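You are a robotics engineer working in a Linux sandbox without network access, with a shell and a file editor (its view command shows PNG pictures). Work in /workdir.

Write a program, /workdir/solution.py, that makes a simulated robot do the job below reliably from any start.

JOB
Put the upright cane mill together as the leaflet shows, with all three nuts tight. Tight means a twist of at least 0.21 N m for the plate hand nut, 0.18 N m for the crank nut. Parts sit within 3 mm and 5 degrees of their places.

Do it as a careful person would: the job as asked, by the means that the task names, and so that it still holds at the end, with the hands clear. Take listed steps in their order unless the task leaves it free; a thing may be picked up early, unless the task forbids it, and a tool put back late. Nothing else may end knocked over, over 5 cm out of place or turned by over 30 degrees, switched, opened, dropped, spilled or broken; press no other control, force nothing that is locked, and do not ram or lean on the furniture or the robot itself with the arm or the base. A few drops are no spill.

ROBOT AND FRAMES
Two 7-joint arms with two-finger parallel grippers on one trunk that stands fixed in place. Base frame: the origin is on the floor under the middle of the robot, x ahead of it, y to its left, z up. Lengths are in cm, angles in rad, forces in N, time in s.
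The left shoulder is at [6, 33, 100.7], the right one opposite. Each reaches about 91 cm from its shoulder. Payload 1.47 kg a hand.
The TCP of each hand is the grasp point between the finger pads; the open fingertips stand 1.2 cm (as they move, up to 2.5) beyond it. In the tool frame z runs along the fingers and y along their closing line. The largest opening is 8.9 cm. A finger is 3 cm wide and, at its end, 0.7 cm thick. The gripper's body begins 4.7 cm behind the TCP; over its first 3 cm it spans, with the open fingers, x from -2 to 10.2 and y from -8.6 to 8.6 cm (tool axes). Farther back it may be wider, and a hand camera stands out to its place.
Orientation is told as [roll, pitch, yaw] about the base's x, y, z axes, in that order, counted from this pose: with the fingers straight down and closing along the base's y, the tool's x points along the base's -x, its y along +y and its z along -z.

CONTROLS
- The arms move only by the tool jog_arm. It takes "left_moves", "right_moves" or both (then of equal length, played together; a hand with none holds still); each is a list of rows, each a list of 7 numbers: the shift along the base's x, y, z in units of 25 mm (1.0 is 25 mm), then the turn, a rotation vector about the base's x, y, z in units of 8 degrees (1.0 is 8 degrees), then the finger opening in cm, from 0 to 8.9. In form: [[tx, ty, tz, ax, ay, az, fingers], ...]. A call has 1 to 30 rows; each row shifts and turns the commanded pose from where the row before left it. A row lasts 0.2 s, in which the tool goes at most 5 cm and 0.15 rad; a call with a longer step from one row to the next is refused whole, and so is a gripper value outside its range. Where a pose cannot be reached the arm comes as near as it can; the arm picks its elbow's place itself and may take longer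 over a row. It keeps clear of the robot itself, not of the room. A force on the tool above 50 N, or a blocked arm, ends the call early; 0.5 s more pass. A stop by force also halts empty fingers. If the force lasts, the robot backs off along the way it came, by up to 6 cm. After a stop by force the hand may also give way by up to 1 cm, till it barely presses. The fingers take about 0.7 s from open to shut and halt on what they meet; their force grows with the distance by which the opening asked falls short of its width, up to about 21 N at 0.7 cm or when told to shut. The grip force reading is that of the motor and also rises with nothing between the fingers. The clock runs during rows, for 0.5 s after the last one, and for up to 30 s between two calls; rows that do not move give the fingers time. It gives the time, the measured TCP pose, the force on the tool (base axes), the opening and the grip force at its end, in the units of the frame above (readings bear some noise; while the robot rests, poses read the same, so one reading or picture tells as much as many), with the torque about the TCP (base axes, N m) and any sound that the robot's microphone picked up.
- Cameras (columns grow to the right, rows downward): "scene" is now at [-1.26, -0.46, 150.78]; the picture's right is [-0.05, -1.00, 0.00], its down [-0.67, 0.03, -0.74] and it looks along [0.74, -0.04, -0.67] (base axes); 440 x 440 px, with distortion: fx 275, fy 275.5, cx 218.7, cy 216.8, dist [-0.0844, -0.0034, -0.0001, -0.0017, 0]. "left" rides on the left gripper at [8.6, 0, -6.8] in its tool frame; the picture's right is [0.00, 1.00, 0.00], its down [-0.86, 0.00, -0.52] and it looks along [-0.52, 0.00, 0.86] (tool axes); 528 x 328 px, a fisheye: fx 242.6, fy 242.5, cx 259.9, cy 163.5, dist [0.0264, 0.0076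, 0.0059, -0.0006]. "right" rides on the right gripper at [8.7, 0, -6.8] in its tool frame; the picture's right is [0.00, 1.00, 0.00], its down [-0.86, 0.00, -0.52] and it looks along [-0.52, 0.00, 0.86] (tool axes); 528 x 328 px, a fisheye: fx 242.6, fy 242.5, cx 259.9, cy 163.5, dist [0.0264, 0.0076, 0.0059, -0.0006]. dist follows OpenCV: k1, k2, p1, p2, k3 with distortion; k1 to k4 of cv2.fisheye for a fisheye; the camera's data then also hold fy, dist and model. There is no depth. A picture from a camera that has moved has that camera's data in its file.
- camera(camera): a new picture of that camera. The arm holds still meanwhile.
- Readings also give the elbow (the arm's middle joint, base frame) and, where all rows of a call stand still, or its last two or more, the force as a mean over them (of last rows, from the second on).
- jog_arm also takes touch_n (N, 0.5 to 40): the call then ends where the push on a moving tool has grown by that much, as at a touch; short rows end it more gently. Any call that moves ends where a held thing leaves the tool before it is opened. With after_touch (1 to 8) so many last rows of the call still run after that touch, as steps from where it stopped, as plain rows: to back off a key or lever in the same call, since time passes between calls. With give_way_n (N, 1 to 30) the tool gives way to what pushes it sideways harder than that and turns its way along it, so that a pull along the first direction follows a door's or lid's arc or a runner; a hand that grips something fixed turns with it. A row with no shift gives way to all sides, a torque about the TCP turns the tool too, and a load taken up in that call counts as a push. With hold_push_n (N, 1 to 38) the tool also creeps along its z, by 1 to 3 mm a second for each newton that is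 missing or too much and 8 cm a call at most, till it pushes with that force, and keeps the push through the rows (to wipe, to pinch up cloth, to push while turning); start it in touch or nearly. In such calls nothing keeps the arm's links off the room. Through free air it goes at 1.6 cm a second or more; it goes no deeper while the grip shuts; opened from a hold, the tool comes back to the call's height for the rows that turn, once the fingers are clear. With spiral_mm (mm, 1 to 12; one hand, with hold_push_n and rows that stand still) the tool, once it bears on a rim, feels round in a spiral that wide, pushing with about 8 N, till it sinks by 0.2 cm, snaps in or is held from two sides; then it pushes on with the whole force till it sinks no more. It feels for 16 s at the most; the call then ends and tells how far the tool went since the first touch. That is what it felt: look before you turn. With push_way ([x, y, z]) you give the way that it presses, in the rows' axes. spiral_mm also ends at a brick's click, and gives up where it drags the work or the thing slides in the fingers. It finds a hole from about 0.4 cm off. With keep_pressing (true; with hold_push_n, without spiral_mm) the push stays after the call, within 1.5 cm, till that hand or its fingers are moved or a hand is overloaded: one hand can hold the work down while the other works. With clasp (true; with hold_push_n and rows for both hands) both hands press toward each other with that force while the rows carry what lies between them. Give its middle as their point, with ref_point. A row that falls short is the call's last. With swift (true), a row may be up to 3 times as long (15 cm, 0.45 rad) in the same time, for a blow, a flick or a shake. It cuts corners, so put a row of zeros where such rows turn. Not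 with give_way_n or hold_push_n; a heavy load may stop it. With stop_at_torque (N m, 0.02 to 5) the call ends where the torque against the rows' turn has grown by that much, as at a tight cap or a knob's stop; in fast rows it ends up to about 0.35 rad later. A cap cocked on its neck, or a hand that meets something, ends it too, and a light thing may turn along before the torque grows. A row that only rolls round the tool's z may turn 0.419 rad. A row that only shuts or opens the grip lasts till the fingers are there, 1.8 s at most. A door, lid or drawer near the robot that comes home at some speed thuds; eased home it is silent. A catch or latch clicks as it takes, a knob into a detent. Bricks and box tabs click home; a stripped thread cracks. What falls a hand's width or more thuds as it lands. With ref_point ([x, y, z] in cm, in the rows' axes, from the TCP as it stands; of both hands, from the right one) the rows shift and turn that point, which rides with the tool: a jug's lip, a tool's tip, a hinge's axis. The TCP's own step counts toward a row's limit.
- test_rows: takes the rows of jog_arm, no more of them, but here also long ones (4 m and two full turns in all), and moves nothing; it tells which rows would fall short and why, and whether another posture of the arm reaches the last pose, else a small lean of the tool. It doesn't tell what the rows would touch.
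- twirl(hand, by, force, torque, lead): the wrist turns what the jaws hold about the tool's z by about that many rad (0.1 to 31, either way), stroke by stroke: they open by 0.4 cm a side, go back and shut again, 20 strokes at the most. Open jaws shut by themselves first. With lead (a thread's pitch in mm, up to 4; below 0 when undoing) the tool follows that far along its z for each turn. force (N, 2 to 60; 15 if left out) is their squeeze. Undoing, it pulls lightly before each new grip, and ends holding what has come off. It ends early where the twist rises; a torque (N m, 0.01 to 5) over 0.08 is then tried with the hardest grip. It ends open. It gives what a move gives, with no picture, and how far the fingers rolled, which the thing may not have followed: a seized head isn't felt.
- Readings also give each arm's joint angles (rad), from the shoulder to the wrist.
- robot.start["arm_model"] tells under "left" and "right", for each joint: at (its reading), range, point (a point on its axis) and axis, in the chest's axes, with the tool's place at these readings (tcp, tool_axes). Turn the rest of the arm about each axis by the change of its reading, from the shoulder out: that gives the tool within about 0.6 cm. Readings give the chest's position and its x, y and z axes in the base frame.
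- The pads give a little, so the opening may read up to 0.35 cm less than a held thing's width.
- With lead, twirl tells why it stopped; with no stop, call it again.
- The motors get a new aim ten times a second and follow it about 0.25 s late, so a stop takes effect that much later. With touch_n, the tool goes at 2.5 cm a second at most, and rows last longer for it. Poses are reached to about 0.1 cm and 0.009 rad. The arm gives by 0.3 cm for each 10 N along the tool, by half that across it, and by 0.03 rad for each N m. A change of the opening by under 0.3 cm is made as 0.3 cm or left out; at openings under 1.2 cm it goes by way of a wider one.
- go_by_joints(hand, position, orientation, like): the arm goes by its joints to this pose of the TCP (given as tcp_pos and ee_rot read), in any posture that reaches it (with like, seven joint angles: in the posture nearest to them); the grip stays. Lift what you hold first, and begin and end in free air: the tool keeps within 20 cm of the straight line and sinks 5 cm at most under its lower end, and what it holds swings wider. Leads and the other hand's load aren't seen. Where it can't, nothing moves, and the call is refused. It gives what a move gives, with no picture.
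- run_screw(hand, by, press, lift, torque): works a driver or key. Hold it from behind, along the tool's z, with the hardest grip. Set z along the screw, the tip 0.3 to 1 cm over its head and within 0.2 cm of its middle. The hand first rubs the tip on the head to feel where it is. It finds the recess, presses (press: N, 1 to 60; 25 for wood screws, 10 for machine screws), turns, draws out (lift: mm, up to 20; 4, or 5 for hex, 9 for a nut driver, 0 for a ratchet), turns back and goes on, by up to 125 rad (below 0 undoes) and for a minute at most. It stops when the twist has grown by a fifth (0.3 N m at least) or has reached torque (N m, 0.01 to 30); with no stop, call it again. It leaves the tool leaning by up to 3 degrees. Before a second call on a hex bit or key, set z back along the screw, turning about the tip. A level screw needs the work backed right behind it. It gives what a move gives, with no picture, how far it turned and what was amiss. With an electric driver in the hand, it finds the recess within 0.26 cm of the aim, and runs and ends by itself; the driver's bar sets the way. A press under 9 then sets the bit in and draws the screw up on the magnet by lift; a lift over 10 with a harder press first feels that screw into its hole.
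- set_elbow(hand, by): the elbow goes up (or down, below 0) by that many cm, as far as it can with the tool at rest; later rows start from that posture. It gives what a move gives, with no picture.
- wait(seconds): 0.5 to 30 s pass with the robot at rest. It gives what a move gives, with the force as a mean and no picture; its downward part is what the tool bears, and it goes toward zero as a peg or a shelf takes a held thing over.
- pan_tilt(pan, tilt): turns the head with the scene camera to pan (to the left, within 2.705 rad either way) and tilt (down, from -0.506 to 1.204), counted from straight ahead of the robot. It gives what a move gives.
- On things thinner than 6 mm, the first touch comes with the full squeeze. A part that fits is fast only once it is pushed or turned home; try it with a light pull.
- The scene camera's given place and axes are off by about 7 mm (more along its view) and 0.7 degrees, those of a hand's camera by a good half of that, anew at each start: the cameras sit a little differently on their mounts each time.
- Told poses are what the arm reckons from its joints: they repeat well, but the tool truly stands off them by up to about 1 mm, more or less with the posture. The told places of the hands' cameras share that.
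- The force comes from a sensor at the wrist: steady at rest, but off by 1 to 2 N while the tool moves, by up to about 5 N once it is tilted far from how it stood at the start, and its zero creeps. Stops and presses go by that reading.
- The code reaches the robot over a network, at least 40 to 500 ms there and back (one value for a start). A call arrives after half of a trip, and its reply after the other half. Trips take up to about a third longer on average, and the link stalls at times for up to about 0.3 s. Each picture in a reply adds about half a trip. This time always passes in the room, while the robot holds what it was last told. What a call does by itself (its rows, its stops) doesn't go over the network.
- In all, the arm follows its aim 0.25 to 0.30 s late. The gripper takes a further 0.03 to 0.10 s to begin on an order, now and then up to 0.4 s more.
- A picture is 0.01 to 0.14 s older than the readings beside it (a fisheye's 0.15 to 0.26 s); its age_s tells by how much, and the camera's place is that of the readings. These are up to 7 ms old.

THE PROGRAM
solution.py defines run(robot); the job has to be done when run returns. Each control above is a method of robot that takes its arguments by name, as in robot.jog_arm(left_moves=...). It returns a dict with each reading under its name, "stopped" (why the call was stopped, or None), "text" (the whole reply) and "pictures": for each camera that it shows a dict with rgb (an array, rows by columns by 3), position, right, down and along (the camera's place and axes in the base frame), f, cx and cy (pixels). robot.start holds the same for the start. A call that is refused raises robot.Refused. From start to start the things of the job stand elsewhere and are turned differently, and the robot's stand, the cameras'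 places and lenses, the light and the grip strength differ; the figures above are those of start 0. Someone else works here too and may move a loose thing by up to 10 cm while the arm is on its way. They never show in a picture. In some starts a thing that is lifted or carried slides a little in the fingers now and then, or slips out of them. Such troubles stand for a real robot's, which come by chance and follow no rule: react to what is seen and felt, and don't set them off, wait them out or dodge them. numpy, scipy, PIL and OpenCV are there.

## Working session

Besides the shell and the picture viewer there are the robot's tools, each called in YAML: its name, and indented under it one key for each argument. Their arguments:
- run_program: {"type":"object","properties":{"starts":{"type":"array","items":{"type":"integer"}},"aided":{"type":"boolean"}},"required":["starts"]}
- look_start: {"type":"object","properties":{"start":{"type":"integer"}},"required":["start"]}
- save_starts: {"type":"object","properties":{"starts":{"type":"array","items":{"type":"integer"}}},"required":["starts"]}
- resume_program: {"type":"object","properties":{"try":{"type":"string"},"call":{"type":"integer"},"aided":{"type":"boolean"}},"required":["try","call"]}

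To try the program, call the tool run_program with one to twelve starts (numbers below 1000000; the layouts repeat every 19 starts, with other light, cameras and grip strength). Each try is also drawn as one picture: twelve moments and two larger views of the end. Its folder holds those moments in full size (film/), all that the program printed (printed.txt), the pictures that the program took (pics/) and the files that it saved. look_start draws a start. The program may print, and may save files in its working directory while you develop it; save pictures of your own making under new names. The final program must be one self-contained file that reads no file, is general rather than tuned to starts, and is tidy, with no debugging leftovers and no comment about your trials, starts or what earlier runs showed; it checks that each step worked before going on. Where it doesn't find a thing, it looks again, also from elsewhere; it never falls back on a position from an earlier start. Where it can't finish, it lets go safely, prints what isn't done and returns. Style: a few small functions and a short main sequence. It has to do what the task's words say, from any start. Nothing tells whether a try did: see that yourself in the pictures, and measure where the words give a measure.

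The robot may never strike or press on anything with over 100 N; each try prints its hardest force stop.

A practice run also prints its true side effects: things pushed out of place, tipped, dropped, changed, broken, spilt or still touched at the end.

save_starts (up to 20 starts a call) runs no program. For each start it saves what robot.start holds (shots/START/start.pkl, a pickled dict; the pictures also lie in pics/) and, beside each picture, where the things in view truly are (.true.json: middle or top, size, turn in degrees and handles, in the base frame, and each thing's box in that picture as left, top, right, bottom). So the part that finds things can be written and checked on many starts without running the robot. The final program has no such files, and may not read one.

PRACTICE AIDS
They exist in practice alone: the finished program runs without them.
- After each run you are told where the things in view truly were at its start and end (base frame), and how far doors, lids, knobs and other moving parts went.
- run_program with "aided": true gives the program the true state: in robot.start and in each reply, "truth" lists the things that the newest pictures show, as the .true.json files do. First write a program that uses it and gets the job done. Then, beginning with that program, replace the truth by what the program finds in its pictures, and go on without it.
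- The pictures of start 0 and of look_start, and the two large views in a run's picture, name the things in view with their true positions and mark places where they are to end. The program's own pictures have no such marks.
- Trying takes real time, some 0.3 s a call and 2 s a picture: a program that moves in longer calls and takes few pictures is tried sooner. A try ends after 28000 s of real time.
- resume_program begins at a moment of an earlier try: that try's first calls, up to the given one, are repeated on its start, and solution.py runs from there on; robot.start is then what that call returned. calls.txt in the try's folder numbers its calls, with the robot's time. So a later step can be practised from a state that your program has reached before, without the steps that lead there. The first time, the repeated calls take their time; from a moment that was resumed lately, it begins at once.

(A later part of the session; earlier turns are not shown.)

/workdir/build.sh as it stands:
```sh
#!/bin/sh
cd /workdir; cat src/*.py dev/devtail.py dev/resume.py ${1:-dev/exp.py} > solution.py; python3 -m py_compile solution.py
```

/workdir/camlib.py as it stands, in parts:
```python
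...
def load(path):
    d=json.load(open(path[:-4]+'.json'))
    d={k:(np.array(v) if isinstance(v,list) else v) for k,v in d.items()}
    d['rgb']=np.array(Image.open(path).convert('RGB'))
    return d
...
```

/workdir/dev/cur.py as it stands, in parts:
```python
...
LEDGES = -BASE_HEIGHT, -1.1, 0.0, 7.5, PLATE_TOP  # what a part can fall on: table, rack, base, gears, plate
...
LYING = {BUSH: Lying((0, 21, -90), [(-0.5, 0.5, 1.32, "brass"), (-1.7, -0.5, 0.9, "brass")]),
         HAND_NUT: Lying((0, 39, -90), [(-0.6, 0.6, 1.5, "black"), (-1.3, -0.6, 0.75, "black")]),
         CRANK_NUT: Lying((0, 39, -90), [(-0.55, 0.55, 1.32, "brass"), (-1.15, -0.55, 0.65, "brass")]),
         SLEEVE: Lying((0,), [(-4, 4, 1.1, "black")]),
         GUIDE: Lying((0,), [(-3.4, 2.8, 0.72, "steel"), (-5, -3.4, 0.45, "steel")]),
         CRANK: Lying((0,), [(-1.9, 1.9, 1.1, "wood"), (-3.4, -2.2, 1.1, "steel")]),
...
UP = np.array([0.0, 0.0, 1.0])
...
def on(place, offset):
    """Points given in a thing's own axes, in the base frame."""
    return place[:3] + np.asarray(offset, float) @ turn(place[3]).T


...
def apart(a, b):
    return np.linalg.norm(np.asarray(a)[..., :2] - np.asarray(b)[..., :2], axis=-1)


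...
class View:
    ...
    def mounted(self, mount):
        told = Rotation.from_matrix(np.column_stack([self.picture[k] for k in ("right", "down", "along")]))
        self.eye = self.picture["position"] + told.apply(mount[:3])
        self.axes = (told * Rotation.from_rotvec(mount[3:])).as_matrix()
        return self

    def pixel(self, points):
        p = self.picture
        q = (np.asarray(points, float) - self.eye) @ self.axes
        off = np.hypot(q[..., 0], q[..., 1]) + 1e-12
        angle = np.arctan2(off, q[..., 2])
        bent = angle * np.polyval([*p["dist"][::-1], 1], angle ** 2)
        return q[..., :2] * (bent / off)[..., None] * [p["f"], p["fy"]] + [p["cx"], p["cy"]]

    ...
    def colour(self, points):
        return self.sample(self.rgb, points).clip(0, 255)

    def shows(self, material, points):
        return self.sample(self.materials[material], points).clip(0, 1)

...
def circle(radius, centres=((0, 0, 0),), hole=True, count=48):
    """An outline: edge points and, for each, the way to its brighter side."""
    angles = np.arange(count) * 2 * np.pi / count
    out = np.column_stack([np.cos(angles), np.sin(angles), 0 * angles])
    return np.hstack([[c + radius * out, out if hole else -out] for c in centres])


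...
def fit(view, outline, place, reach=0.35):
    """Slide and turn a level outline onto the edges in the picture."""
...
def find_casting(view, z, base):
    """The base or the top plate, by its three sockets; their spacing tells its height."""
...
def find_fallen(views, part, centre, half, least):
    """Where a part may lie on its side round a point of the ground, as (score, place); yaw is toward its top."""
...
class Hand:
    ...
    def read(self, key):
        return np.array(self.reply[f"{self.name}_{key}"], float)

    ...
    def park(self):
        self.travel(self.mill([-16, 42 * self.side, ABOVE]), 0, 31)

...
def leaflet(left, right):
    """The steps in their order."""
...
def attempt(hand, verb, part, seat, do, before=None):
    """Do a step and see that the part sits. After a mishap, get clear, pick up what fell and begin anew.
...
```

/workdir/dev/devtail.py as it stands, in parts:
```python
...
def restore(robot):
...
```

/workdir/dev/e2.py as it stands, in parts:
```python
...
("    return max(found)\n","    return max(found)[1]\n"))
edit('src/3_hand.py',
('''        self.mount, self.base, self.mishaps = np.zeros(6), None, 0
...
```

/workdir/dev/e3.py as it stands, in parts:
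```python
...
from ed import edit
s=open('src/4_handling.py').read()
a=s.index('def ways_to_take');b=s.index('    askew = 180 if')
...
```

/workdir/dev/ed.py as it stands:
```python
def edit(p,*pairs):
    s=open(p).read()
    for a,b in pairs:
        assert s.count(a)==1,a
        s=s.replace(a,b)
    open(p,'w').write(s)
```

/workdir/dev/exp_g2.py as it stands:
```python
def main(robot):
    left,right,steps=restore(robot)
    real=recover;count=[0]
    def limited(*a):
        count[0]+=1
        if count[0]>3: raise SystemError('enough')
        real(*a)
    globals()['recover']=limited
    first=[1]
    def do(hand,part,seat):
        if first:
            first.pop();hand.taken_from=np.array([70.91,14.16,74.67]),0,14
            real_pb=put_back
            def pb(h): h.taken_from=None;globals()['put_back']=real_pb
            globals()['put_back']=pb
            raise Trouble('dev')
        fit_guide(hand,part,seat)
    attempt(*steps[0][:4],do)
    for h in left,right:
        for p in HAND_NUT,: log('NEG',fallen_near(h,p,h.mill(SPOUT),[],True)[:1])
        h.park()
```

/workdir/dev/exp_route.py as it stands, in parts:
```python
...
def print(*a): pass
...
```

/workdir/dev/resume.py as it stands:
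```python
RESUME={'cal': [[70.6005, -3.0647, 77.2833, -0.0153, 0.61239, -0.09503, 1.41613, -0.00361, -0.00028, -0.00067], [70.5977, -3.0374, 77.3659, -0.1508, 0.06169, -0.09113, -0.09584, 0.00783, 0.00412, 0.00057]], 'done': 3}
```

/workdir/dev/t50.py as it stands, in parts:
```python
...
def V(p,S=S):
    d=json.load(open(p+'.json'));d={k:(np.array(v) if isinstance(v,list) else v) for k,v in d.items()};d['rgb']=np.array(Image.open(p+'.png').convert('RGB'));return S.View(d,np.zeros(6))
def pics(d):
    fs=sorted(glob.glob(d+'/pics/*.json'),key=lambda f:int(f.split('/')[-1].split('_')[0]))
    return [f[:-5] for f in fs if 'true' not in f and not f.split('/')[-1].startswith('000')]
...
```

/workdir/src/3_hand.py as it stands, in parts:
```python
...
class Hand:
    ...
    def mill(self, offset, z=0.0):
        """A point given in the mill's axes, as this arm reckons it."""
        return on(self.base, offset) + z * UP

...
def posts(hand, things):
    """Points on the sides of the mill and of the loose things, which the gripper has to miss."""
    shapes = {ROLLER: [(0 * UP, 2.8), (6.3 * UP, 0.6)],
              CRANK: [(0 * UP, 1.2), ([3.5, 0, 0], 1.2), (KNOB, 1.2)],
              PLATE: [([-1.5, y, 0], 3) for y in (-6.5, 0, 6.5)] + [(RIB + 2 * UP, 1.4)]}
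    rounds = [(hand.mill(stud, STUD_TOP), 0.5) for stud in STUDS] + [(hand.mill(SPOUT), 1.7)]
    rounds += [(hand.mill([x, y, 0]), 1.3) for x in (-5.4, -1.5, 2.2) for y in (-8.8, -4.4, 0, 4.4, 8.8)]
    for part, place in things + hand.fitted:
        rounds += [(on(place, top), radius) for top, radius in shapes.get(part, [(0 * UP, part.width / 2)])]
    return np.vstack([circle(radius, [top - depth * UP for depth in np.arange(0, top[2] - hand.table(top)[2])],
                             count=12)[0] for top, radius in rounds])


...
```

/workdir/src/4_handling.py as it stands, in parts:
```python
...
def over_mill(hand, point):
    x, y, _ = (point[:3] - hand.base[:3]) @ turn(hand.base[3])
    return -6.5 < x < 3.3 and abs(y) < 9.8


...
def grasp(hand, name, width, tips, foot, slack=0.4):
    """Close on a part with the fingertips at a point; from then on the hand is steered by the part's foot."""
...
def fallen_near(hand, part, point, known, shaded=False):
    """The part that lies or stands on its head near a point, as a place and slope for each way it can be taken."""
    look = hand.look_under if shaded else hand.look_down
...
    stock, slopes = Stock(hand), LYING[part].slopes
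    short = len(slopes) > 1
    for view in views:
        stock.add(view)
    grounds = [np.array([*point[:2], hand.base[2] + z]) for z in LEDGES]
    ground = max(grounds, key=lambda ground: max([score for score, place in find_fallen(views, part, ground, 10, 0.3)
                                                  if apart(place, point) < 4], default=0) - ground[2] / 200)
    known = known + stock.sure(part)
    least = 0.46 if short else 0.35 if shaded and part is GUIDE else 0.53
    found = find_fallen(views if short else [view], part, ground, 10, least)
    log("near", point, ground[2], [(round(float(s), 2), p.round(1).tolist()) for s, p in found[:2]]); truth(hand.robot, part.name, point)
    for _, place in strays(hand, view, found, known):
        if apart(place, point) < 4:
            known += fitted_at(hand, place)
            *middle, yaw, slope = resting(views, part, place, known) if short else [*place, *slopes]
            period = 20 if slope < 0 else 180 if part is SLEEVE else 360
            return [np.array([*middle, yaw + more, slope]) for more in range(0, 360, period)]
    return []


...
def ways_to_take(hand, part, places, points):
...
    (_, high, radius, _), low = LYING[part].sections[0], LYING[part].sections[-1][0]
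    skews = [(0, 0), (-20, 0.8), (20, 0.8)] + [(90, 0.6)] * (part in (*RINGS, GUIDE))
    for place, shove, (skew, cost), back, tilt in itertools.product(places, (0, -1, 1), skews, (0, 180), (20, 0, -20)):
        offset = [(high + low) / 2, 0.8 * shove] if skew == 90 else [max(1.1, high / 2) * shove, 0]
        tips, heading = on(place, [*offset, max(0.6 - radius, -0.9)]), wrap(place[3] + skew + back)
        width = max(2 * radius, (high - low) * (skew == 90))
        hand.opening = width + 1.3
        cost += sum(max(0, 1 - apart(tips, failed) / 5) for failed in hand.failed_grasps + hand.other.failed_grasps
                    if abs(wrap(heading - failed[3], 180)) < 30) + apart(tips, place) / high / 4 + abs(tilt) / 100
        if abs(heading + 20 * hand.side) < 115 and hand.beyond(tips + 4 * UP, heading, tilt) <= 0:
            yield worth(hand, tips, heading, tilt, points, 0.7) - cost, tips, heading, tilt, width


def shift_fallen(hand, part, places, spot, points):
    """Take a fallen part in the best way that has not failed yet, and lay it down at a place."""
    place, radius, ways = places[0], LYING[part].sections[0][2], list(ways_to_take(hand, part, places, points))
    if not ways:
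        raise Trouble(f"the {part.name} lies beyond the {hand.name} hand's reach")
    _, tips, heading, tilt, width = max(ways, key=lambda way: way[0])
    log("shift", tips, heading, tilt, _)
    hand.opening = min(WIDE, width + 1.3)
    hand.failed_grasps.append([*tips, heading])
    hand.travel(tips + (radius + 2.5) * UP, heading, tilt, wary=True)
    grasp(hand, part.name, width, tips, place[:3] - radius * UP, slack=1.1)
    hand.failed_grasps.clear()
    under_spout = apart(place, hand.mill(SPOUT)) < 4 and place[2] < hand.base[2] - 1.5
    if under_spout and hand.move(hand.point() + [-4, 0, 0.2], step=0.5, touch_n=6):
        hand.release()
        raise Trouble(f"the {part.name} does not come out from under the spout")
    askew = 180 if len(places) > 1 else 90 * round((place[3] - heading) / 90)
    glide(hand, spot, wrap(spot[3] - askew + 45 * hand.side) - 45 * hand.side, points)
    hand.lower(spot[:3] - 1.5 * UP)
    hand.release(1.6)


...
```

resume_program:
  try: "052_start96"
  call: 181
  aided: true

```text
start 96: the program ran to its end; ended at 779 s after 204 calls; force stops 0; side effects: none; picture: runs/055_start96/film.png
truly, at the start (base frame, cm): brass bush middle [56.3, -24.1, 75.1], turned -80.0 degrees; brass bush middle [61.2, -16.3, 75.1], turned -75.0 degrees; brass bush middle [52.8, -30.8, 75.1], turned -99.0 degrees; brass bush middle [64.0, -24.2, 75.1], turned -85.0 degrees; brass bush middle [57.8, -29.3, 75.1], turned -103.0 degrees; brass bush middle [65.2, -37.6, 75.1], turned -70.0 degrees; driving roller middle [71.0, 37.5, 81.7], turned -90.0 degrees; side roller middle [71.0, 29.0, 79.9], turned -90.0 degrees; side roller middle [71.0, 20.5, 79.9], turned -90.0 degrees; cane guide middle [71.1, 14.2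, 78.6], turned -90.0 degrees; spacer sleeve middle [52.1, -37.6, 78.0], turned -87.0 degrees; spacer sleeve middle [53.8, -41.9, 78.0], turned -124.0 degrees; mill top plate middle [60.1, 24.0, 75.5], turned -94.0 degrees; mill crank middle [79.9, -26.6, 76.7], turned -98.0 degrees; plate hand nut middle [70.0, -23.6, 74.9], turned -89.0 degrees; plate hand nut middle [72.4, -31.1, 74.9], turned -67.0 degrees
truly, at the end (base frame, cm): brass bush middle [56.3, -24.1, 75.1], turned -80.0 degrees; brass bush middle [67.4, 0.9, 77.3], turned -81.0 degrees; brass bush middle [52.8, -30.8, 75.1], turned -99.0 degrees; brass bush middle [67.3, -6.8, 77.3], turned -85.0 degrees; brass bush middle [57.8, -29.3, 75.1], turned -103.0 degrees; brass bush middle [70.6, -3.0, 77.3], turned -71.0 degrees; driving roller middle [71.0, 37.5, 81.7], turned -90.0 degrees; side roller middle [71.0, 29.0, 79.9], turned -90.0 degrees; side roller middle [71.0, 20.5, 79.9], turned -90.0 degrees; cane guide middle [62.2, -2.2, 74.6], turned 179.0 degrees; spacer sleeve middle [52.1, -37.6, 78.0], turned -87.0 degrees; spacer sleeve middle [53.8, -41.9, 78.0], turned -124.0 degrees; mill top plate middle [60.1, 24.0, 75.5], turned -94.0 degrees; mill crank middle [79.9, -26.6, 76.7], turned -98.0 degrees; plate hand nut middle [70.0, -23.6, 74.9], turned -89.0 degrees; plate hand nut middle [72.4, -31.1, 74.9], turned -67.0 degrees
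fit the cane guide: dev
fit the cane guide: no cane guide is to be seen
fit the cane guide: the cane guide is not between the fingers
fit the cane guide: the cane guide is not between the fingers
CRASH SystemError('enough')
```

```bash
cd /workdir && grep -v '^  #' runs/055_start96/log.txt | grep -v sits| cut -c1-200 | head -30; grep -A7 '^shift' runs/055_start96/log.txt | cut -c1-230
```

```text
STEP cane guide 0 0
TROUBLE dev 0
STEP cane guide 1 0
hints [(0.64, [62.0, -1.0, 75.0, 90.0])]
near [62.43 -1.19 74.69 90.  ] 73.96589999999999 []
TRUTH cane guide [62.2, -2.2, 74.6] 179.0 90 [74.0, 75.3]
survey 8 bcnprrr bbbcknnprrrsss
TROUBLE no cane guide is to be seen 72
STEP cane guide 2 72
hints [(0.61, [62.0, -1.0, 75.0, 90.0])]
near [62.46 -1.27 74.69 90.  ] 73.96589999999999 []
TRUTH cane guide [62.2, -2.2, 74.6] 179.0 90 [74.0, 75.3]
near [62.6  -3.02 77.37] 73.96589999999999 [(0.44, [62.1, -3.5, 74.7, 264.0]), (0.4, [62.3, -1.4, 74.7, 84.0])]
TRUTH cane guide [62.2, -2.2, 74.6] 179.0 90 [74.0, 75.3]
shift [61.42 -2.34 74.57] -6.0 0 0.0008147045881102821
TROUBLE the cane guide is not between the fingers 134
STEP cane guide 3 134
hints []
near [62.6  -3.06 77.28] 73.88329999999999 [(0.43, [62.5, -3.2, 74.6, 264.0]), (0.4, [62.7, -1.1, 74.6, 84.0])]
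TRUTH cane guide [62.2, -2.2, 74.6] 179.0 90 [74.0, 75.3]
shift [62.35 -4.55 74.48] 84.0 0 -1.016547257365268
TROUBLE the cane guide is not between the fingers 194
STEP cane guide 4 194
Traceback (most recent call last):
  File "solution.py", line 1327, in run
    try: main(Spy(robot)); print('DONE')
         ~~~~^^^^^^^^^^^^
  File "solution.py", line 1348, in main
    attempt(*steps[0][:4],do)
    ~~~~~~~^^^^^^^^^^^^^^^^^^
shift [61.42 -2.34 74.57] -6.0 0 0.0008147045881102821
  #130 jog l t610.0 [45.69 -3.04 98.96] [0.002 0.872 3.142] F[-1.0 0.2 0.7] T[-0.01 0.01 -0.06] w8.88 g0.0 
  #131 go_ l t612.5 [61.38 -2.36 99.83] [0.0 -0.003 3.033] F[-0.5 0.0 0.4] T[0.02 -0.05 0.01] w8.88 g0.1  q [0.567, 0.731, 0.002, 0.906, 0.002, 1.508, 0.459]
  #132 jog l t621.3 [61.38 -2.29 80.18] [0.002 -0.002 3.035] F[-0.9 -0.1 0.5] T[0.02 -0.12 0.01] w8.88 g0.1 {'touch_n': 6}
  #133 jog l t623.1 [61.38 -2.37 79.07] [0.0 -0.003 3.035] F[-1.8 0.1 1.2] T[0.03 -0.07 0.06] w8.88 g0.1 {'touch_n': 6} stopped in row 6 (left hand): the force on the tool changed by as much as was asked; the commanded pose now li
  #134 jog l t624.9 [61.35 -2.94 79.18] [0.007 0.002 3.037] F[0.5 -6.5 0.1] T[-0.17 0.01 -0.04] w3.28 g25.1 
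TROUBLE the cane guide is not between the fingers 134
STEP cane guide 3 134
--
shift [62.35 -4.55 74.48] 84.0 0 -1.016547257365268
  #186 jog r t745.9 [45.75 -3.09 98.83] [0.0 0.869 3.138] F[-1.2 0.6 1.2] T[0.0 0.06 -0.07] w2.77 g0.0 
  #187 go_ r t749.2 [62.34 -4.55 99.73] [0.0 -0.001 -1.675] F[0.1 -0.7 0.3] T[0.11 0.02 0.01] w2.8 g0.1  q [0.443, 0.583, 0.04, 1.15, -0.023, 1.41, -0.988]
  #188 jog r t758.0 [62.39 -4.53 80.28] [0.003 -0.002 -1.677] F[-0.4 -1.0 3.1] T[0.05 0.03 0.0] w2.77 g0.0 {'touch_n': 6}
  #189 jog r t759.4 [62.44 -4.55 80.27] [0.003 0.0 -1.677] F[1.9 -0.8 0.8] T[0.11 0.03 0.03] w2.8 g1.2 {'touch_n': 6} stopped in row 4 (right hand): the force on the tool changed by as much as was asked; the commanded pose now lie
  #190 jog r t761.0 [62.34 -4.55 80.26] [0.003 0.0 -1.677] F[0.6 -0.7 0.3] T[0.12 0.11 0.01] w0.0 g18.9 
  #191 jog r t762.4 [62.37 -4.56 80.31] [0.005 0.0 -1.677] F[1.3 -0.8 1.5] T[0.1 0.1 0.01] w0.95 g0.0 
  #192 jog r t764.8 [62.34 -4.58 99.74] [-0.003 0.0 -1.677] F[0.2 -0.9 0.0] T[0.14 0.04 0.01] w1.01 g0.2 
```

```bash
cd /workdir && cat src/*.py | grep -vE '^ *(log|truth)\(' > dev/cur.py; python3 - <<'E'
import sys; sys.path.insert(0,'dev')
import numpy as np,cv2,cur as S
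from t50 import V
exec(open('dev/resume.py').read());c=np.array(RESUME['cal'][1])
out=[]
for p,z in ('052_start96/pics/218',.4),('052_start96/pics/218',-2.4),('054_start96/pics/270',.4):
    v=V(f'runs/{p}_left',S).mounted(c[4:])
    xs=np.arange(6,-13,-1/30);ys=np.arange(13,-5,-1/30)
    g=S.on(c[:4],np.stack(np.meshgrid(xs,ys,[z],indexing='ij'),-1)[:,:,0])
    im=np.ascontiguousarray(v.colour(g)[...,::-1].astype('uint8'))
    for x in range(-12,6,1):
        r=int((6-x)*30);cv2.line(im,(0,r),(12,r),(0,255,255));cv2.putText(im,str(x),(14,r+4),0,.4,(0,255,255))
        for y in range(-4,13):cv2.circle(im,(int((13-y)*30),r),1,(255,255,255) if y else (0,0,0),-1)
    out.append(im)
cv2.imwrite('/tmp/m.png',np.hstack(out))
E
```

```text
(no output)
```

View /tmp/m.png

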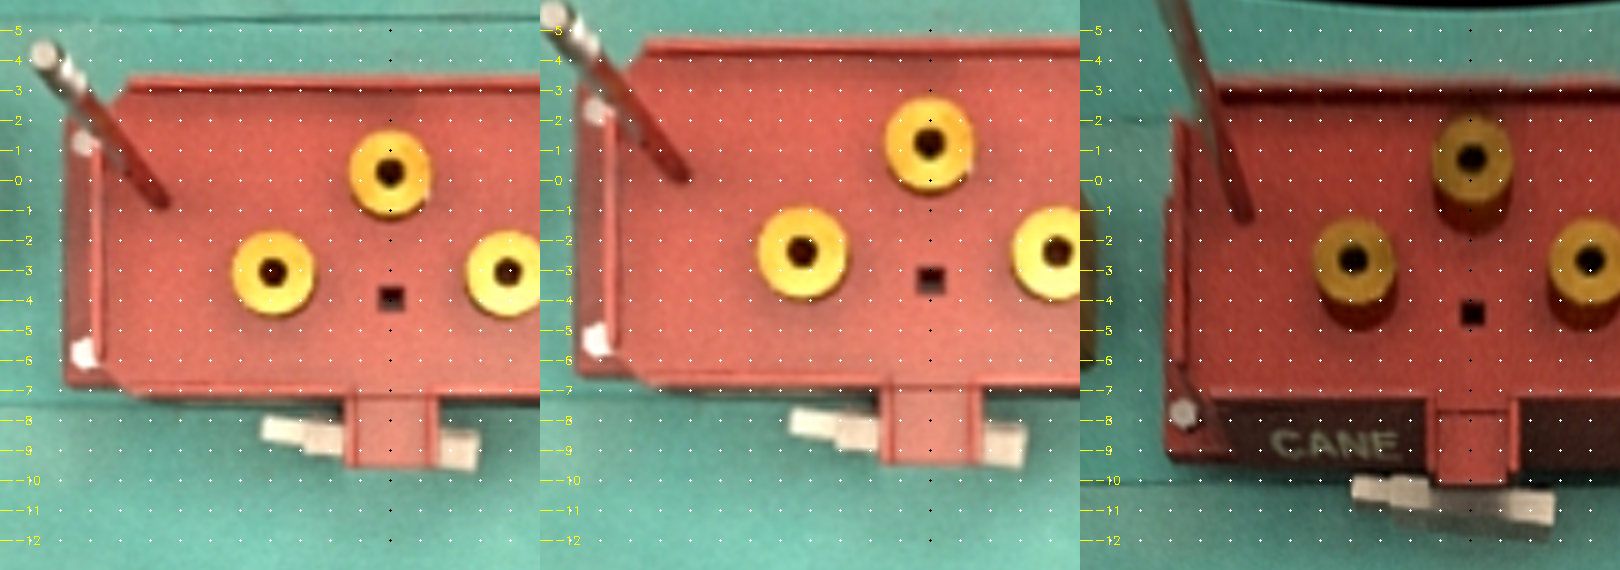

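```bash
cd /workdir && python3 - <<'E'
import sys; sys.path.insert(0,'dev')
from ed import edit
edit('src/3_hand.py',("[(hand.mill([x, y, 0]), 1.3) for x in (-5.4, -1.5, 2.2) for y in (-8.8, -4.4, 0, 4.4, 8.8)]","[(hand.mill([x, y, 0]), 1.3) for x in (-6, -1.9, 2.2) for y in np.linspace(-8.8, 8.8, 9)]"))
edit('src/4_handling.py',("0.8 * shove] if","1.15 * shove] if"),("return -6.5 < x < 3.3","return -7.3 < x < 3.4"))
E
sed -i 's/^    first=\[1\]/    first=[1]\n    rs=survey\n    def sv(h,p):\n        if h.mishaps==1: raise Trouble("skip")\n        return rs(h,p)\n    globals()["survey"]=sv/; s/^        real(\*a)/        if count[0]>1: real(*a)/' dev/exp_g2.py; ./build.sh dev/exp_g2.py
```

```text
(no output)
```

resume_program:
  try: "052_start96"
  call: 181
  aided: true

```text
start 96: the program ran to its end; ended at 653 s after 150 calls; force stops 0; side effects: none; picture: runs/056_start96/film.png
truly, at the start (base frame, cm): brass bush middle [56.3, -24.1, 75.1], turned -80.0 degrees; brass bush middle [61.2, -16.3, 75.1], turned -75.0 degrees; brass bush middle [52.8, -30.8, 75.1], turned -99.0 degrees; brass bush middle [64.0, -24.2, 75.1], turned -85.0 degrees; brass bush middle [57.8, -29.3, 75.1], turned -103.0 degrees; brass bush middle [65.2, -37.6, 75.1], turned -70.0 degrees; driving roller middle [71.0, 37.5, 81.7], turned -90.0 degrees; side roller middle [71.0, 29.0, 79.9], turned -90.0 degrees; side roller middle [71.0, 20.5, 79.9], turned -90.0 degrees; cane guide middle [71.1, 14.2, 78.6], turned -90.0 degrees; spacer sleeve middle [52.1, -37.6, 78.0], turned -87.0 degrees; spacer sleeve middle [53.8, -41.9, 78.0], turned -124.0 degrees; mill top plate middle [60.1, 24.0, 75.5], turned -94.0 degrees; mill crank middle [79.9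, -26.6, 76.7], turned -98.0 degrees; plate hand nut middle [70.0, -23.6, 74.9], turned -89.0 degrees; plate hand nut middle [72.4, -31.1, 74.9], turned -67.0 degrees
truly, at the end (base frame, cm): brass bush middle [56.3, -24.1, 75.1], turned -80.0 degrees; brass bush middle [67.4, 0.9, 77.3], turned -81.0 degrees; brass bush middle [52.8, -30.8, 75.1], turned -99.0 degrees; brass bush middle [67.3, -6.8, 77.3], turned -85.0 degrees; brass bush middle [57.8, -29.3, 75.1], turned -103.0 degrees; brass bush middle [70.6, -3.0, 77.3], turned -71.0 degrees; driving roller middle [71.0, 37.5, 81.7], turned -90.0 degrees; side roller middle [71.0, 29.0, 79.9], turned -90.0 degrees; side roller middle [71.0, 20.5, 79.9], turned -90.0 degrees; cane guide middle [62.6, -4.1, 74.6], turned -175.0 degrees; spacer sleeve middle [52.1, -37.6, 78.0], turned -87.0 degrees; spacer sleeve middle [53.8, -41.9, 78.0], turned -124.0 degrees; mill top plate middle [60.1, 24.0, 75.5], turned -94.0 degrees; mill crank middle [79.9, -26.6, 76.7], turned -98.0 degrees; plate hand nut middle [70.0, -23.6, 74.9], turned -89.0 degrees; plate hand nut middle [72.4, -31.1, 74.9], turned -67.0 degrees
fit the cane guide: dev
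fit the cane guide: skip
fit the cane guide: the cane guide is not between the fingers
fit the cane guide: the cane guide is not between the fingers
CRASH SystemError('enough')
```

```bash
cd /workdir && grep -B2 -A9 '^shift' runs/056_start96/log.txt | cut -c1-230
```

```text
near [62.6  -3.02 77.37] 73.96589999999999 [(0.44, [62.1, -3.5, 74.7, 264.0]), (0.4, [62.3, -1.3, 74.7, 84.0])]
TRUTH cane guide [62.2, -2.2, 74.6] 179.0 90 [74.0, 75.3]
shift [61.07 -2.3  74.57] -6.0 20 -0.38828901107442026
  #67 jog l t465.3 [45.68 -2.97 98.97] [0.002 0.871 3.142] F[-1.1 0.0 0.7] T[-0.01 0.0 -0.04] w8.88 g0.0 
  #68 go_ l t467.5 [60.25 -2.22 99.62] [0.002 0.353 3.037] F[-0.4 -0.5 0.4] T[0.07 -0.02 0.02] w8.88 g0.1  q [0.634, 0.361, -0.01, 1.59, -0.215, 0.89, 0.628]
  #69 jog l t476.3 [60.2 -2.22 80.1] [0.002 0.351 3.037] F[-0.7 -0.1 0.1] T[0.03 -0.08 0.01] w8.88 g0.1 {'touch_n': 6}
  #70 jog l t478.7 [60.22 -2.2 76.76] [0.0 0.347 3.035] F[-0.7 -0.1 0.3] T[0.02 -0.06 0.0] w8.88 g0.1 {'touch_n': 6}
  #71 jog l t480.5 [60.23 -2.89 77.34] [0.009 0.354 3.034] F[-0.1 -6.9 4.1] T[0.3 -0.23 0.22] w3.16 g25.2 
TROUBLE the cane guide is not between the fingers 71
STEP cane guide 3 71
  #72 jog l t482.4 [60.23 -2.9 77.34] [0.007 0.356 3.037] F[-0.8 0.0 0.2] T[0.01 -0.08 0.0] w4.03 g0.0 
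  #73 jog l t485.0 [60.29 -2.26 99.72] [-0.002 0.347 3.034] F[-0.8 0.2 0.2] T[-0.02 -0.09 -0.01] w4.03 g0.0 
--
near [62.6  -3.06 77.28] 73.88329999999999 [(0.4, [63.1, -5.2, 74.6, 270.0]), (0.38, [63.0, -6.8, 74.6, 84.0])]
TRUTH cane guide [62.6, -4.1, 74.6] -175.0 90 [74.0, 75.3]
shift [63.1  -5.16 74.48] -90.0 0 -0.9255340707447628
  #132 jog r t619.5 [45.75 -3.03 98.91] [0.002 0.869 3.14] F[-1.2 0.3 1.5] T[0.02 0.09 -0.05] w2.8 g0.0 
  #133 go_ r t622.0 [63.05 -5.15 99.76] [0.002 0.0 1.569] F[0.3 -0.7 0.0] T[0.1 0.04 0.01] w2.8 g0.1  q [0.48, 0.602, -0.042, 1.119, 0.024, 1.424, 2.014]
  #134 jog r t630.8 [63.14 -5.1 80.32] [0.0 -0.002 1.569] F[1.5 0.1 2.6] T[0.08 0.11 0.0] w2.77 g0.1 {'touch_n': 6}
  #135 jog r t632.1 [63.13 -5.11 80.31] [0.003 0.0 1.569] F[-0.3 -0.7 1.5] T[0.06 0.14 0.02] w2.8 g0.4 {'touch_n': 6} stopped in row 4 (right hand): the force on the tool changed by as much as was asked; the commanded pose now lie
  #136 jog r t633.5 [63.14 -5.11 80.31] [0.003 0.0 1.569] F[0.5 -0.7 0.3] T[0.1 0.09 0.01] w0.0 g20.0 
  #137 jog r t634.9 [63.14 -5.11 80.32] [0.003 0.0 1.569] F[0.5 -0.7 0.3] T[0.11 0.08 0.01] w1.01 g0.0 
  #138 jog r t638.1 [63.1 -5.14 99.6] [-0.005 0.0 1.571] F[0.2 -0.4 -0.1] T[0.06 0.03 0.0] w1.01 g0.1 
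  #139 go_ r t641.6 [53.31 -45.08 99.39] [-0.005 0.543 3.138] F[-0.4 0.3 1.3] T[-0.02 0.08 -0.04] w1.01 g0.1  q [0.084, -0.279, -0.358, 2.447, 0.127, 0.436, -0.387]
  #140 jog r t642.8 [53.31 -45.04 99.37] [0.004 0.543 -3.138] F[-0.8 0.4 1.3] T[0.0 0.02 -0.03] w1.01 g0.0 
```

```bash
cd /workdir && grep -h '^shift' runs/04[256]_*/log.txt; python3 - <<'E'
import sys; sys.path.insert(0,'dev')
from ed import edit
edit('src/4_handling.py',
("    grasp(hand, part.name, width, tips, place[:3] - radius * UP, slack=1.1)\n",
"    drawn_in = (width - 2) ** 2 / 37  # the fingertips swing back as they open\n    grasp(hand, part.name, width, tips - drawn_in * UP, place[:3] - radius * UP, slack=1.1)\n"),
("""        if abs(heading + 20 * hand.side) < 115 and""","""        cost += skew == 90 and shove != 0 and tilt != 0  # only a raised corner of the fingers may bear
        if abs(heading + 20 * hand.side) < 115 and"""))
E
./build.sh dev/exp_g2.py
```

```text
shift [68.74 -2.99 87.02] 78.0 20 -1.022780878390694
shift [68.7  -2.66 87.02] -18.0 20 -0.7848233924694893
shift [68.74 -3.39 86.94] -20.0 20 -0.4340031015667069
shift [66.9  12.46 74.63] 30.0 20 -1.6848707869971609
shift [65.62 16.27 74.63] 18.0 20 -0.12780855868149965
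shift [55.69 -7.   74.63] 72.0 0 0.8920889600936932
shift [69.33 10.32 74.58] 6.0 20 -0.636372546992373
shift [71.25 10.54 74.58] 6.0 20 -1.7857398477755004
shift [71.37 10.34 74.68] 90.0 -20 -0.32500000000000007
shift [55.81  9.06 74.58] -66.0 0 0.8495292059899369
```

resume_program:
  try: "052_start96"
  call: 181
  aided: true

```text
start 96: the program ran to its end; ended at 725 s after 168 calls; force stops 0; side effects: none; picture: runs/057_start96/film.png
truly, at the start (base frame, cm): brass bush middle [56.3, -24.1, 75.1], turned -80.0 degrees; brass bush middle [61.2, -16.3, 75.1], turned -75.0 degrees; brass bush middle [52.8, -30.8, 75.1], turned -99.0 degrees; brass bush middle [64.0, -24.2, 75.1], turned -85.0 degrees; brass bush middle [57.8, -29.3, 75.1], turned -103.0 degrees; brass bush middle [65.2, -37.6, 75.1], turned -70.0 degrees; driving roller middle [71.0, 37.5, 81.7], turned -90.0 degrees; side roller middle [71.0, 29.0, 79.9], turned -90.0 degrees; side roller middle [71.0, 20.5, 79.9], turned -90.0 degrees; cane guide middle [71.1, 14.2, 78.6], turned -90.0 degrees; spacer sleeve middle [52.1, -37.6, 78.0], turned -87.0 degrees; spacer sleeve middle [53.8, -41.9, 78.0], turned -124.0 degrees; mill top plate middle [60.1, 24.0, 75.5], turned -94.0 degrees; mill crank middle [79.9, -26.6, 76.7], turned -98.0 degrees; plate hand nut middle [70.0, -23.6, 74.9], turned -89.0 degrees; plate hand nut middle [72.4, -31.1, 74.9], turned -67.0 degrees
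truly, at the end (base frame, cm): brass bush middle [56.3, -24.1, 75.1], turned -80.0 degrees; brass bush middle [67.4, 0.9, 77.3], turned -81.0 degrees; brass bush middle [52.8, -30.8, 75.1], turned -99.0 degrees; brass bush middle [67.3, -6.8, 77.3], turned -85.0 degrees; brass bush middle [57.8, -29.3, 75.1], turned -103.0 degrees; brass bush middle [70.6, -3.0, 77.3], turned -71.0 degrees; driving roller middle [71.0, 37.5, 81.7], turned -90.0 degrees; side roller middle [71.0, 29.0, 79.9], turned -90.0 degrees; side roller middle [71.0, 20.5, 79.9], turned -90.0 degrees; cane guide middle [66.7, -3.0, 79.7], turned -90.0 degrees; spacer sleeve middle [52.1, -37.6, 78.0], turned -87.0 degrees; spacer sleeve middle [53.8, -41.9, 78.0], turned -124.0 degrees; mill top plate middle [60.1, 24.0, 75.5], turned -94.0 degrees; mill crank middle [79.9, -26.6, 76.7], turned -98.0 degrees; plate hand nut middle [70.0, -23.6, 74.9], turned -89.0 degrees; plate hand nut middle [72.4, -31.1, 74.9], turned -67.0 degrees
fit the cane guide: dev
fit the cane guide: skip
DONE
```

```bash
cd /workdir; grep -v '^  #' runs/057_start96/log.txt | grep -v sits| cut -c1-170 | sed -n '6,40p'; grep -A8 -m1 '^shift' runs/057_start96/log.txt | cut -c1-200; cat src/*.py | grep -vE '^ *(log|truth)\(' > dev/cur.py; python3 - <<'E'
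import sys,glob,json; sys.path.insert(0,'dev')
import numpy as np,cur as N, final_v10 as O
from t50 import V,pics
face=np.array([70.6,-3,92.3])
for n in 887,890,893:
    v=V(f'runs/052_start106/pics/{n}_right',N);print(n,v.shows('brass',N.circle(.85,[face])[0]).mean().round(2))
# top bushes: old vs new mask
lost=0;tot=0
for d in sorted(glob.glob('runs/047_*')+glob.glob('runs/052_*')+glob.glob('runs/037_*')):
    for p in pics(d)[-40:]:
        pos=np.array(json.load(open(p+'.json'))['position'])
        if pos[2]>105 and N.apart(pos,face)<9:
            a,b=V(p,O),V(p,N)
            for y in -6.8,.85:
                c=N.circle(.85,[np.array([67.4,y,87.4])])[0]
                o,n=a.shows('brass',c).mean(),b.shows('brass',c).mean();tot+=o>.6
                if o>.6>=n and d[-2:] not in('82','86','94','96'): print(p,o.round(2),n.round(2),np.median(a.colour(c),0).round())
print(tot)
E
```

```text
hints [(0.64, [62.0, -1.0, 75.0, 90.0])]
near [62.43 -1.   74.69 90.  ] 73.96589999999999 []
TRUTH cane guide [62.2, -2.2, 74.6] 179.0 90 [74.0, 75.3]
near [62.6  -3.02 77.37] 73.96589999999999 [(0.45, [62.2, -3.4, 74.7, 264.0]), (0.41, [62.3, -1.3, 74.7, 84.0])]
TRUTH cane guide [62.2, -2.2, 74.6] 179.0 90 [74.0, 75.3]
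shift [61.17 -2.2  74.57] -6.0 0 -0.5150679327441673
grasp cane guide [62.2  -3.42 73.97] -6.0 [1.17 1.1  2.09]
near [  55.59   -7.     73.97 -160.  ] 73.96589999999999 [(0.79, [55.4, -6.7, 74.7, 210.0]), (0.71, [57.0, -5.7, 74.7, 30.0])]
TRUTH cane guide [56.3, -6.1, 74.6] 124.0 90 [74.0, 75.3]
grasp cane guide [59.72 -4.2  74.69] -150.0 [-3.01 -0.01  5.5 ]
touch [ 0.03 -0.07 -0.12]
near [  55.59   -7.     73.97 -160.  ] 73.96589999999999 []
survey 2 gprrr bgnprrrs
closer cane guide [70.97 14.13 82.47 89.75] -0.01 1.0
grasp cane guide [70.97 14.13 74.67] -0.245271551994108 [-1.34 -0.01  7.72]
held cane guide [66.72 -3.03 87.24] [-0.16 -0.03] -0.1 -0.01 0.85
TRUTH cane guide [66.7, -3.1, 83.4] -90.0 1 [79.5, 87.4]
touch [0.02 0.11 1.41]
touch [ 0.03  0.07 -0.08]
TRUTH cane guide [66.7, -3.0, 79.7] -90.0 0 [75.8, 83.6]
near [62.6  -3.02 77.37] 76.2659 []
NEG []
near [62.6  -3.06 77.28] 76.1833 [(0.49, [61.7, 0.6, 77.7, 0.0])]
resting [(0.67, [348, 39]), (0.35, [0, -90]), (0.29, [252, 0])]
NEG [array([ 61.8 ,   1.04,  77.68, 348.  ,  39.  ])]
shift [61.17 -2.2  74.57] -6.0 0 -0.5150679327441673
  #67 jog l t467.7 [45.7 -3.03 98.95] [0.005 0.873 -3.138] F[-1.0 -0.1 0.3] T[0.0 -0.05 -0.03] w8.88 g0.0 
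  #68 go_ l t470.0 [61.16 -2.24 99.79] [0.002 -0.002 3.039] F[-0.6 -0.4 0.4] T[0.06 -0.08 0.01] w8.88 g0.1  q [0.572, 0.712, -0.01, 0.939, 0.007, 1.492, 0.461]
  #69 jog l t478.8 [61.13 -2.23 80.23] [0.002 -0.002 3.04] F[-0.8 -0.1 0.2] T[0.01 -0.11 0.0] w8.88 g0.1 {'touch_n': 6}
  #70 jog l t481.6 [61.15 -2.17 76.03] [0.002 -0.002 3.04] F[-0.3 -0.2 -0.1] T[0.02 -0.04 0.0] w8.88 g0.1 {'touch_n': 6}
  #71 jog l t483.0 [61.15 -2.19 76.06] [0.002 -0.002 3.039] F[-0.2 -0.1 0.0] T[0.01 -0.03 0.01] w7.81 g24.2 
grasp cane guide [62.2  -3.42 73.97] -6.0 [1.17 1.1  2.09]
  #72 jog l t485.9 [57.1 -2.25 76.27] [0.002 -0.002 3.039] F[-0.5 0.3 -0.1] T[-0.04 -0.07 0.01] w7.81 g25.1 {'touch_n': 6}
  #73 jog l t488.4 [57.1 -2.19 81.56] [0.002 0.0 3.039] F[-0.6 -0.1 0.1] T[0.01 -0.08 0.0] w7.81 g24.9 
887 0.0
890 0.0
893 0.0
runs/037_start74/pics/905_right 0.67 0.58 [253. 232. 147.]
runs/037_start74/pics/940_right 0.62 0.59 [255. 254. 149.]
runs/037_start74/pics/1081_right 0.64 0.59 [254. 243. 142.]
runs/037_start76/pics/1045_right 0.61 0.59 [212. 182.  94.]
runs/037_start83/pics/544_right 0.76 0.59 [242. 240. 196.]
runs/052_start107/pics/1076_right 0.61 0.57 [233. 198.  89.]
748
```

```bash
cd /workdir && python3 - <<'E'
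import sys; sys.path.insert(0,'dev')
from ed import edit
edit('src/4_handling.py',("hand.base[2] + z]) for z in LEDGES]","hand.base[2] + z]) for z in (LEDGES[:1] if shaded else LEDGES)]"))
E
cat src/*.py | grep -vE '^ *(log|truth)\(' > dev/cur.py; python3 - <<'E'
import sys,glob,json; sys.path.insert(0,'dev')
import numpy as np,cur as S
from t50 import V,pics
from functools import partial
from scipy.optimize import least_squares
ps=pics('runs/057_start96')[-6:]
c=np.array([62.6,-3,74])
for q in ps[:3],ps[3:]:
    vs=[V(p,S) for p in q]
    print({part.name:max([round(float(s),2) for s,p in S.find_fallen(vs if len(S.LYING[part].slopes)>1 else vs[-1:],part,c,10,.05) if S.apart(p,c)<4],default=0) for part in S.LYING})
# offline calibration of 052_start106
ps=pics('runs/052_start106');cal=[]
for q in ps[1:9],ps[9:17]:
    sights=[]
    for p in q:
        view=V(p,S);seen=S.find_casting(view,77.4,True)
        for socket in S.SOCKETS if seen is not None else []:
            hole=S.fit(view,S.circle(.94),S.on(seen,socket))
            if hole.quality>.8: sights.append((view,socket,view.pixel(hole.place[:3])))
    def misses(g): return np.concatenate([*[v.mounted(g[4:]).pixel(S.on(g[:4],s))-px for v,s,px in sights],g[4:7]*.4,g[7:]*25,[10*(g[2]-77.35)]])
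    b=least_squares(misses,[70.6,-3,77.4,0,*np.zeros(6)],loss='soft_l1',f_scale=.4,x_scale='jac');cal.append(b.x.round(5).tolist());print(b.x,len(sights))
open('dev/resume.py','w').write(f'RESUME={dict(cal=cal,done=20)}\n')
E
cat > dev/exp_n.py <<'E'
def main(robot):
    left,right,steps=restore(robot)
    attempt(*steps[0],before=leaflet(left,right)[19])
    attempt(*steps[1]);right.park()
E
./build.sh dev/exp_n.py
```

```text
{'bush': 0.07, 'plate hand nut': 0.19, 'crank nut': 0.09, 'spacer sleeve': 0.12, 'cane guide': 0, 'crank': 0, 'roller': 0}
{'bush': 0, 'plate hand nut': 0.24, 'crank nut': 0, 'spacer sleeve': 0, 'cane guide': 0, 'crank': 0, 'roller': 0}
[70.55 -2.95 77.41 -0.1  -0.   -0.41  0.76 -0.01  0.   -0.  ] 24
[70.61 -2.87 77.33  0.01 -0.44 -0.09 -0.11 -0.    0.    0.01] 24
```

resume_program:
  try: "052_start106"
  call: 826

```text
start 106: the program ran to its end; ended at 2396 s after 239 calls; force stops 0; side effects: none; picture: runs/058_start106/film.png
truly, at the start (base frame, cm): brass bush middle [60.9, -17.6, 75.1], turned -67.0 degrees; brass bush middle [55.4, -23.2, 75.1], turned -120.0 degrees; brass bush middle [55.3, -36.0, 75.1], turned -100.0 degrees; brass bush middle [60.2, -22.4, 75.1], turned -84.0 degrees; brass bush middle [55.8, -30.7, 75.1], turned -114.0 degrees; brass bush middle [61.2, -35.7, 75.1], turned -112.0 degrees; driving roller middle [71.0, 37.5, 81.7], turned -90.0 degrees; side roller middle [71.0, 29.0, 79.9], turned -90.0 degrees; side roller middle [71.0, 20.5, 79.9], turned -90.0 degrees; cane guide middle [71.1, 14.2, 78.6], turned -90.0 degrees; spacer sleeve middle [53.4, -42.5, 78.0], turned -83.0 degrees; spacer sleeve middle [72.3, -37.5, 78.0], turned -70.0 degrees; mill top plate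 middle [57.0, 20.3, 75.5], turned -84.0 degrees; mill crank middle [82.4, -16.7, 76.7], turned -65.0 degrees; plate hand nut middle [66.8, -21.5, 74.9], turned -69.0 degrees; plate hand nut middle [74.0, -31.7, 74.9], turned -96.0 degrees
truly, at the end (base frame, cm): brass bush middle [67.5, 0.9, 86.3], turned 13.0 degrees; brass bush middle [70.6, -3.0, 77.3], turned -130.0 degrees; brass bush middle [70.6, -3.0, 86.3], turned -92.0 degrees; brass bush middle [67.3, -6.8, 86.3], turned -66.0 degrees; brass bush middle [67.5, 0.9, 77.3], turned -159.0 degrees; brass bush middle [67.3, -6.8, 77.3], turned -94.0 degrees; driving roller middle [70.6, -3.0, 83.8], turned -96.0 degrees; side roller middle [67.3, -6.8, 82.0], turned -106.0 degrees; side roller middle [67.5, 0.9, 82.0], turned -101.0 degrees; cane guide middle [66.7, -3.0, 79.7], turned -90.0 degrees; spacer sleeve middle [69.9, -10.8, 81.4], turned -46.0 degrees; spacer sleeve middle [70.0, 4.8, 81.4], turned -41.0 degrees; mill top plate middle [68.9, -3.0, 86.9], turned -91.0 degrees; mill crank middle [74.5, -3.0, 91.5], turned 1.0 degrees; plate hand nut middle [70.0, -10.8, 87.3], turned -27.0 degrees; plate hand nut middle [70.0, 4.8, 87.3], turned -56.0 degrees
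tighten the crank nut: the crank nut is not on its thread
tighten the crank nut: the crank nut is not on its thread
DONE
```

```bash
cd /workdir; ls runs | tail -3; grep -v '^  #' runs/058_start106/log.txt | cut -c1-190; diff -r dev/src_v10 src
```

```text
056_start96
057_start96
058_start106
STEP crank nut 0 0
TROUBLE the crank nut is not on its thread 19
STEP crank nut 1 19
TROUBLE the crank nut is not on its thread 40
STEP crank nut 2 40
sits crank nut 0.08 [70.55 -2.95 91.71 -0.1 ] 0.0
sits crank nut 0.42 [70.55 -2.95 91.71 -0.1 ] 0.0
sits crank nut 0.5 [70.55 -2.95 91.71 -0.1 ] 0.0
STEP crank nut 0 51
survey 2 k k
grasp crank nut [ 59.15 -13.79  74.01] -10.0 [-0.43  0.    3.51]
held crank nut [70.6  -2.95 94.88] [-0.01 -0.22] -0.0 -0.16 0.75
touch [ 0.02 -0.03  0.04]
sits crank nut 1.0 [70.55 -2.95 92.29 -0.1 ] 1.0
stroke 16
wrench [0.1  0.1  0.1  0.11 0.14 0.15 0.15 0.17 0.18 0.18 0.21 0.2  0.21 0.23 0.24 0.27 0.26 0.3  0.31]
wrench [ 0.31  0.29  0.33  0.33  0.32  0.42  0.36  0.37  0.38  0.35  0.32  0.26  0.19  0.14  0.08 -0.02  0.03  0.34  0.39]
sits crank nut 1.0 [70.55 -2.95 91.71 -0.1 ] 1.0
STEP crank 0 214
sits crank 1 [70.62 -2.96 90.01 84.88]
grasp crank [70.55 -2.95 88.81] 84.8824071747579 [-3.67  0.01  1.86]
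sits crank 0 None
sits crank 1 [70.56 -2.97 90.01  0.42]
sits crank 0 None
sits crank 1 [70.56 -2.96 90.01  0.38]
diff -r dev/src_v10/2_vision.py src/2_vision.py
55c55
<         glaring = (red > 245) & (blue < 235) | (light > 1.15) & (blue < 0.9 * red)
---
>         glaring = ((red > 245) | (light > 1.15)) & (blue < np.minimum(red, green) - 20)
diff -r dev/src_v10/3_hand.py src/3_hand.py
152a153,158
>     def look_under(self, point):
>         """A picture from low before a point, which shows what lies beneath it."""
>         self.opening = WIDE
>         self.travel(point + [-15, 0, 7], 0, 50)
>         return self.look()
> 
213c219
<     rounds += [(hand.mill([x, y, 0]), 1.3) for x in (-5.4, -1.5, 2.2) for y in (-8.8, -4.4, 0, 4.4, 8.8)]
---
>     rounds += [(hand.mill([x, y, 0]), 1.3) for x in (-6, -1.9, 2.2) for y in np.linspace(-8.8, 8.8, 9)]
diff -r dev/src_v10/4_handling.py src/4_handling.py
11c11
<     return -6.5 < x < 3.3 and abs(y) < 9.8
---
>     return -7.3 < x < 3.4 and abs(y) < 9.8
224c224
< def fallen_near(hand, part, point, known):
---
> def fallen_near(hand, part, point, known, shaded=False):
226c226,227
<     views = [hand.look_down(point[:3] + [-abs(y) / 4, y, 0]) for y in (15 * hand.side, -10 * hand.side, 0)]
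---
>     look = hand.look_under if shaded else hand.look_down
>     views = [look(point[:3] + [-abs(y) / 4, y, 0]) for y in (15 * hand.side, -10 * hand.side, 0)]
231c232
<     grounds = [np.array([*point[:2], hand.base[2] + z]) for z in LEDGES]
---
>     grounds = [np.array([*point[:2], hand.base[2] + z]) for z in (LEDGES[:1] if shaded else LEDGES)]
235c236,237
<     found = find_fallen(views, part, ground, 10, 0.46) if short else find_fallen([view], part, ground, 10, 0.53)
---
>     least = 0.46 if short else 0.35 if shaded and part is GUIDE else 0.53
>     found = find_fallen(views if short else [view], part, ground, 10, least)
247c249
<     """Unless all parts of this kind are accounted for, search all round for the fallen one."""
---
>     """Unless all parts of this kind are accounted for, search all round; every other time under the spout, too."""
265c267
<     return []
---
>     return [] if hand.mishaps % 2 else fallen_near(hand, part, hand.mill(SPOUT), stock.sure(part), shaded=True)
269,271c271,273
<     """Grasps of a fallen part, across its axis or, for a ring, end to end, as (merit, tips, heading, tilt, width)."""
<     low, high, radius, _ = LYING[part].sections[0]
<     skews = [(0, 0), (-20, 0.8), (20, 0.8)] + [(90, 0.6)] * (part in RINGS)
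---
>     """Grasps of a fallen part, across its axis or end to end, as (merit, tips, heading, tilt, width)."""
>     (_, high, radius, _), low = LYING[part].sections[0], LYING[part].sections[-1][0]
>     skews = [(0, 0), (-20, 0.8), (20, 0.8)] + [(90, 0.6)] * (part in (*RINGS, GUIDE))
273c275
<         offset = [0, 0.8 * shove] if skew == 90 else [max(1.1, high / 2) * shove, 0]
---
>         offset = [(high + low) / 2, 1.15 * shove] if skew == 90 else [max(1.1, high / 2) * shove, 0]
278a281
>         cost += skew == 90 and shove != 0 and tilt != 0  # only a raised corner of the fingers may bear
293c296,297
<     grasp(hand, part.name, width, tips, place[:3] - radius * UP, slack=1.1)
---
>     drawn_in = (width - 2) ** 2 / 37  # the fingertips swing back as they open
>     grasp(hand, part.name, width, tips - drawn_in * UP, place[:3] - radius * UP, slack=1.1)
294a299,302
>     under_spout = apart(place, hand.mill(SPOUT)) < 4 and place[2] < hand.base[2] - 1.5
>     if under_spout and hand.move(hand.point() + [-4, 0, 0.2], step=0.5, touch_n=6):
>         hand.release()
>         raise Trouble(f"the {part.name} does not come out from under the spout")
diff -r dev/src_v10/5_steps.py src/5_steps.py
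211,212c211,215
< def attempt(hand, verb, part, seat, do):
<     """Do a step and see that the part sits. After a mishap, get clear, pick up what fell and begin anew."""
---
> def attempt(hand, verb, part, seat, do, before=None):
>     """Do a step and see that the part sits. After a mishap, get clear, pick up what fell and begin anew.
> 
>     Where tightening has failed twice and the nut is missing, the step before is done once more.
>     """
223a227,229
>             if mishaps == 2 and verb == "tighten" and sits(hand, part, seat) is None:
>                 hand.fitted.pop()
>                 attempt(*before)
244c250
<     steps = leaflet(left, right)
---
>     steps, done = leaflet(left, right), None
248c254
<             attempt(*steps[0])
---
>             attempt(*steps[0], before=done)
```

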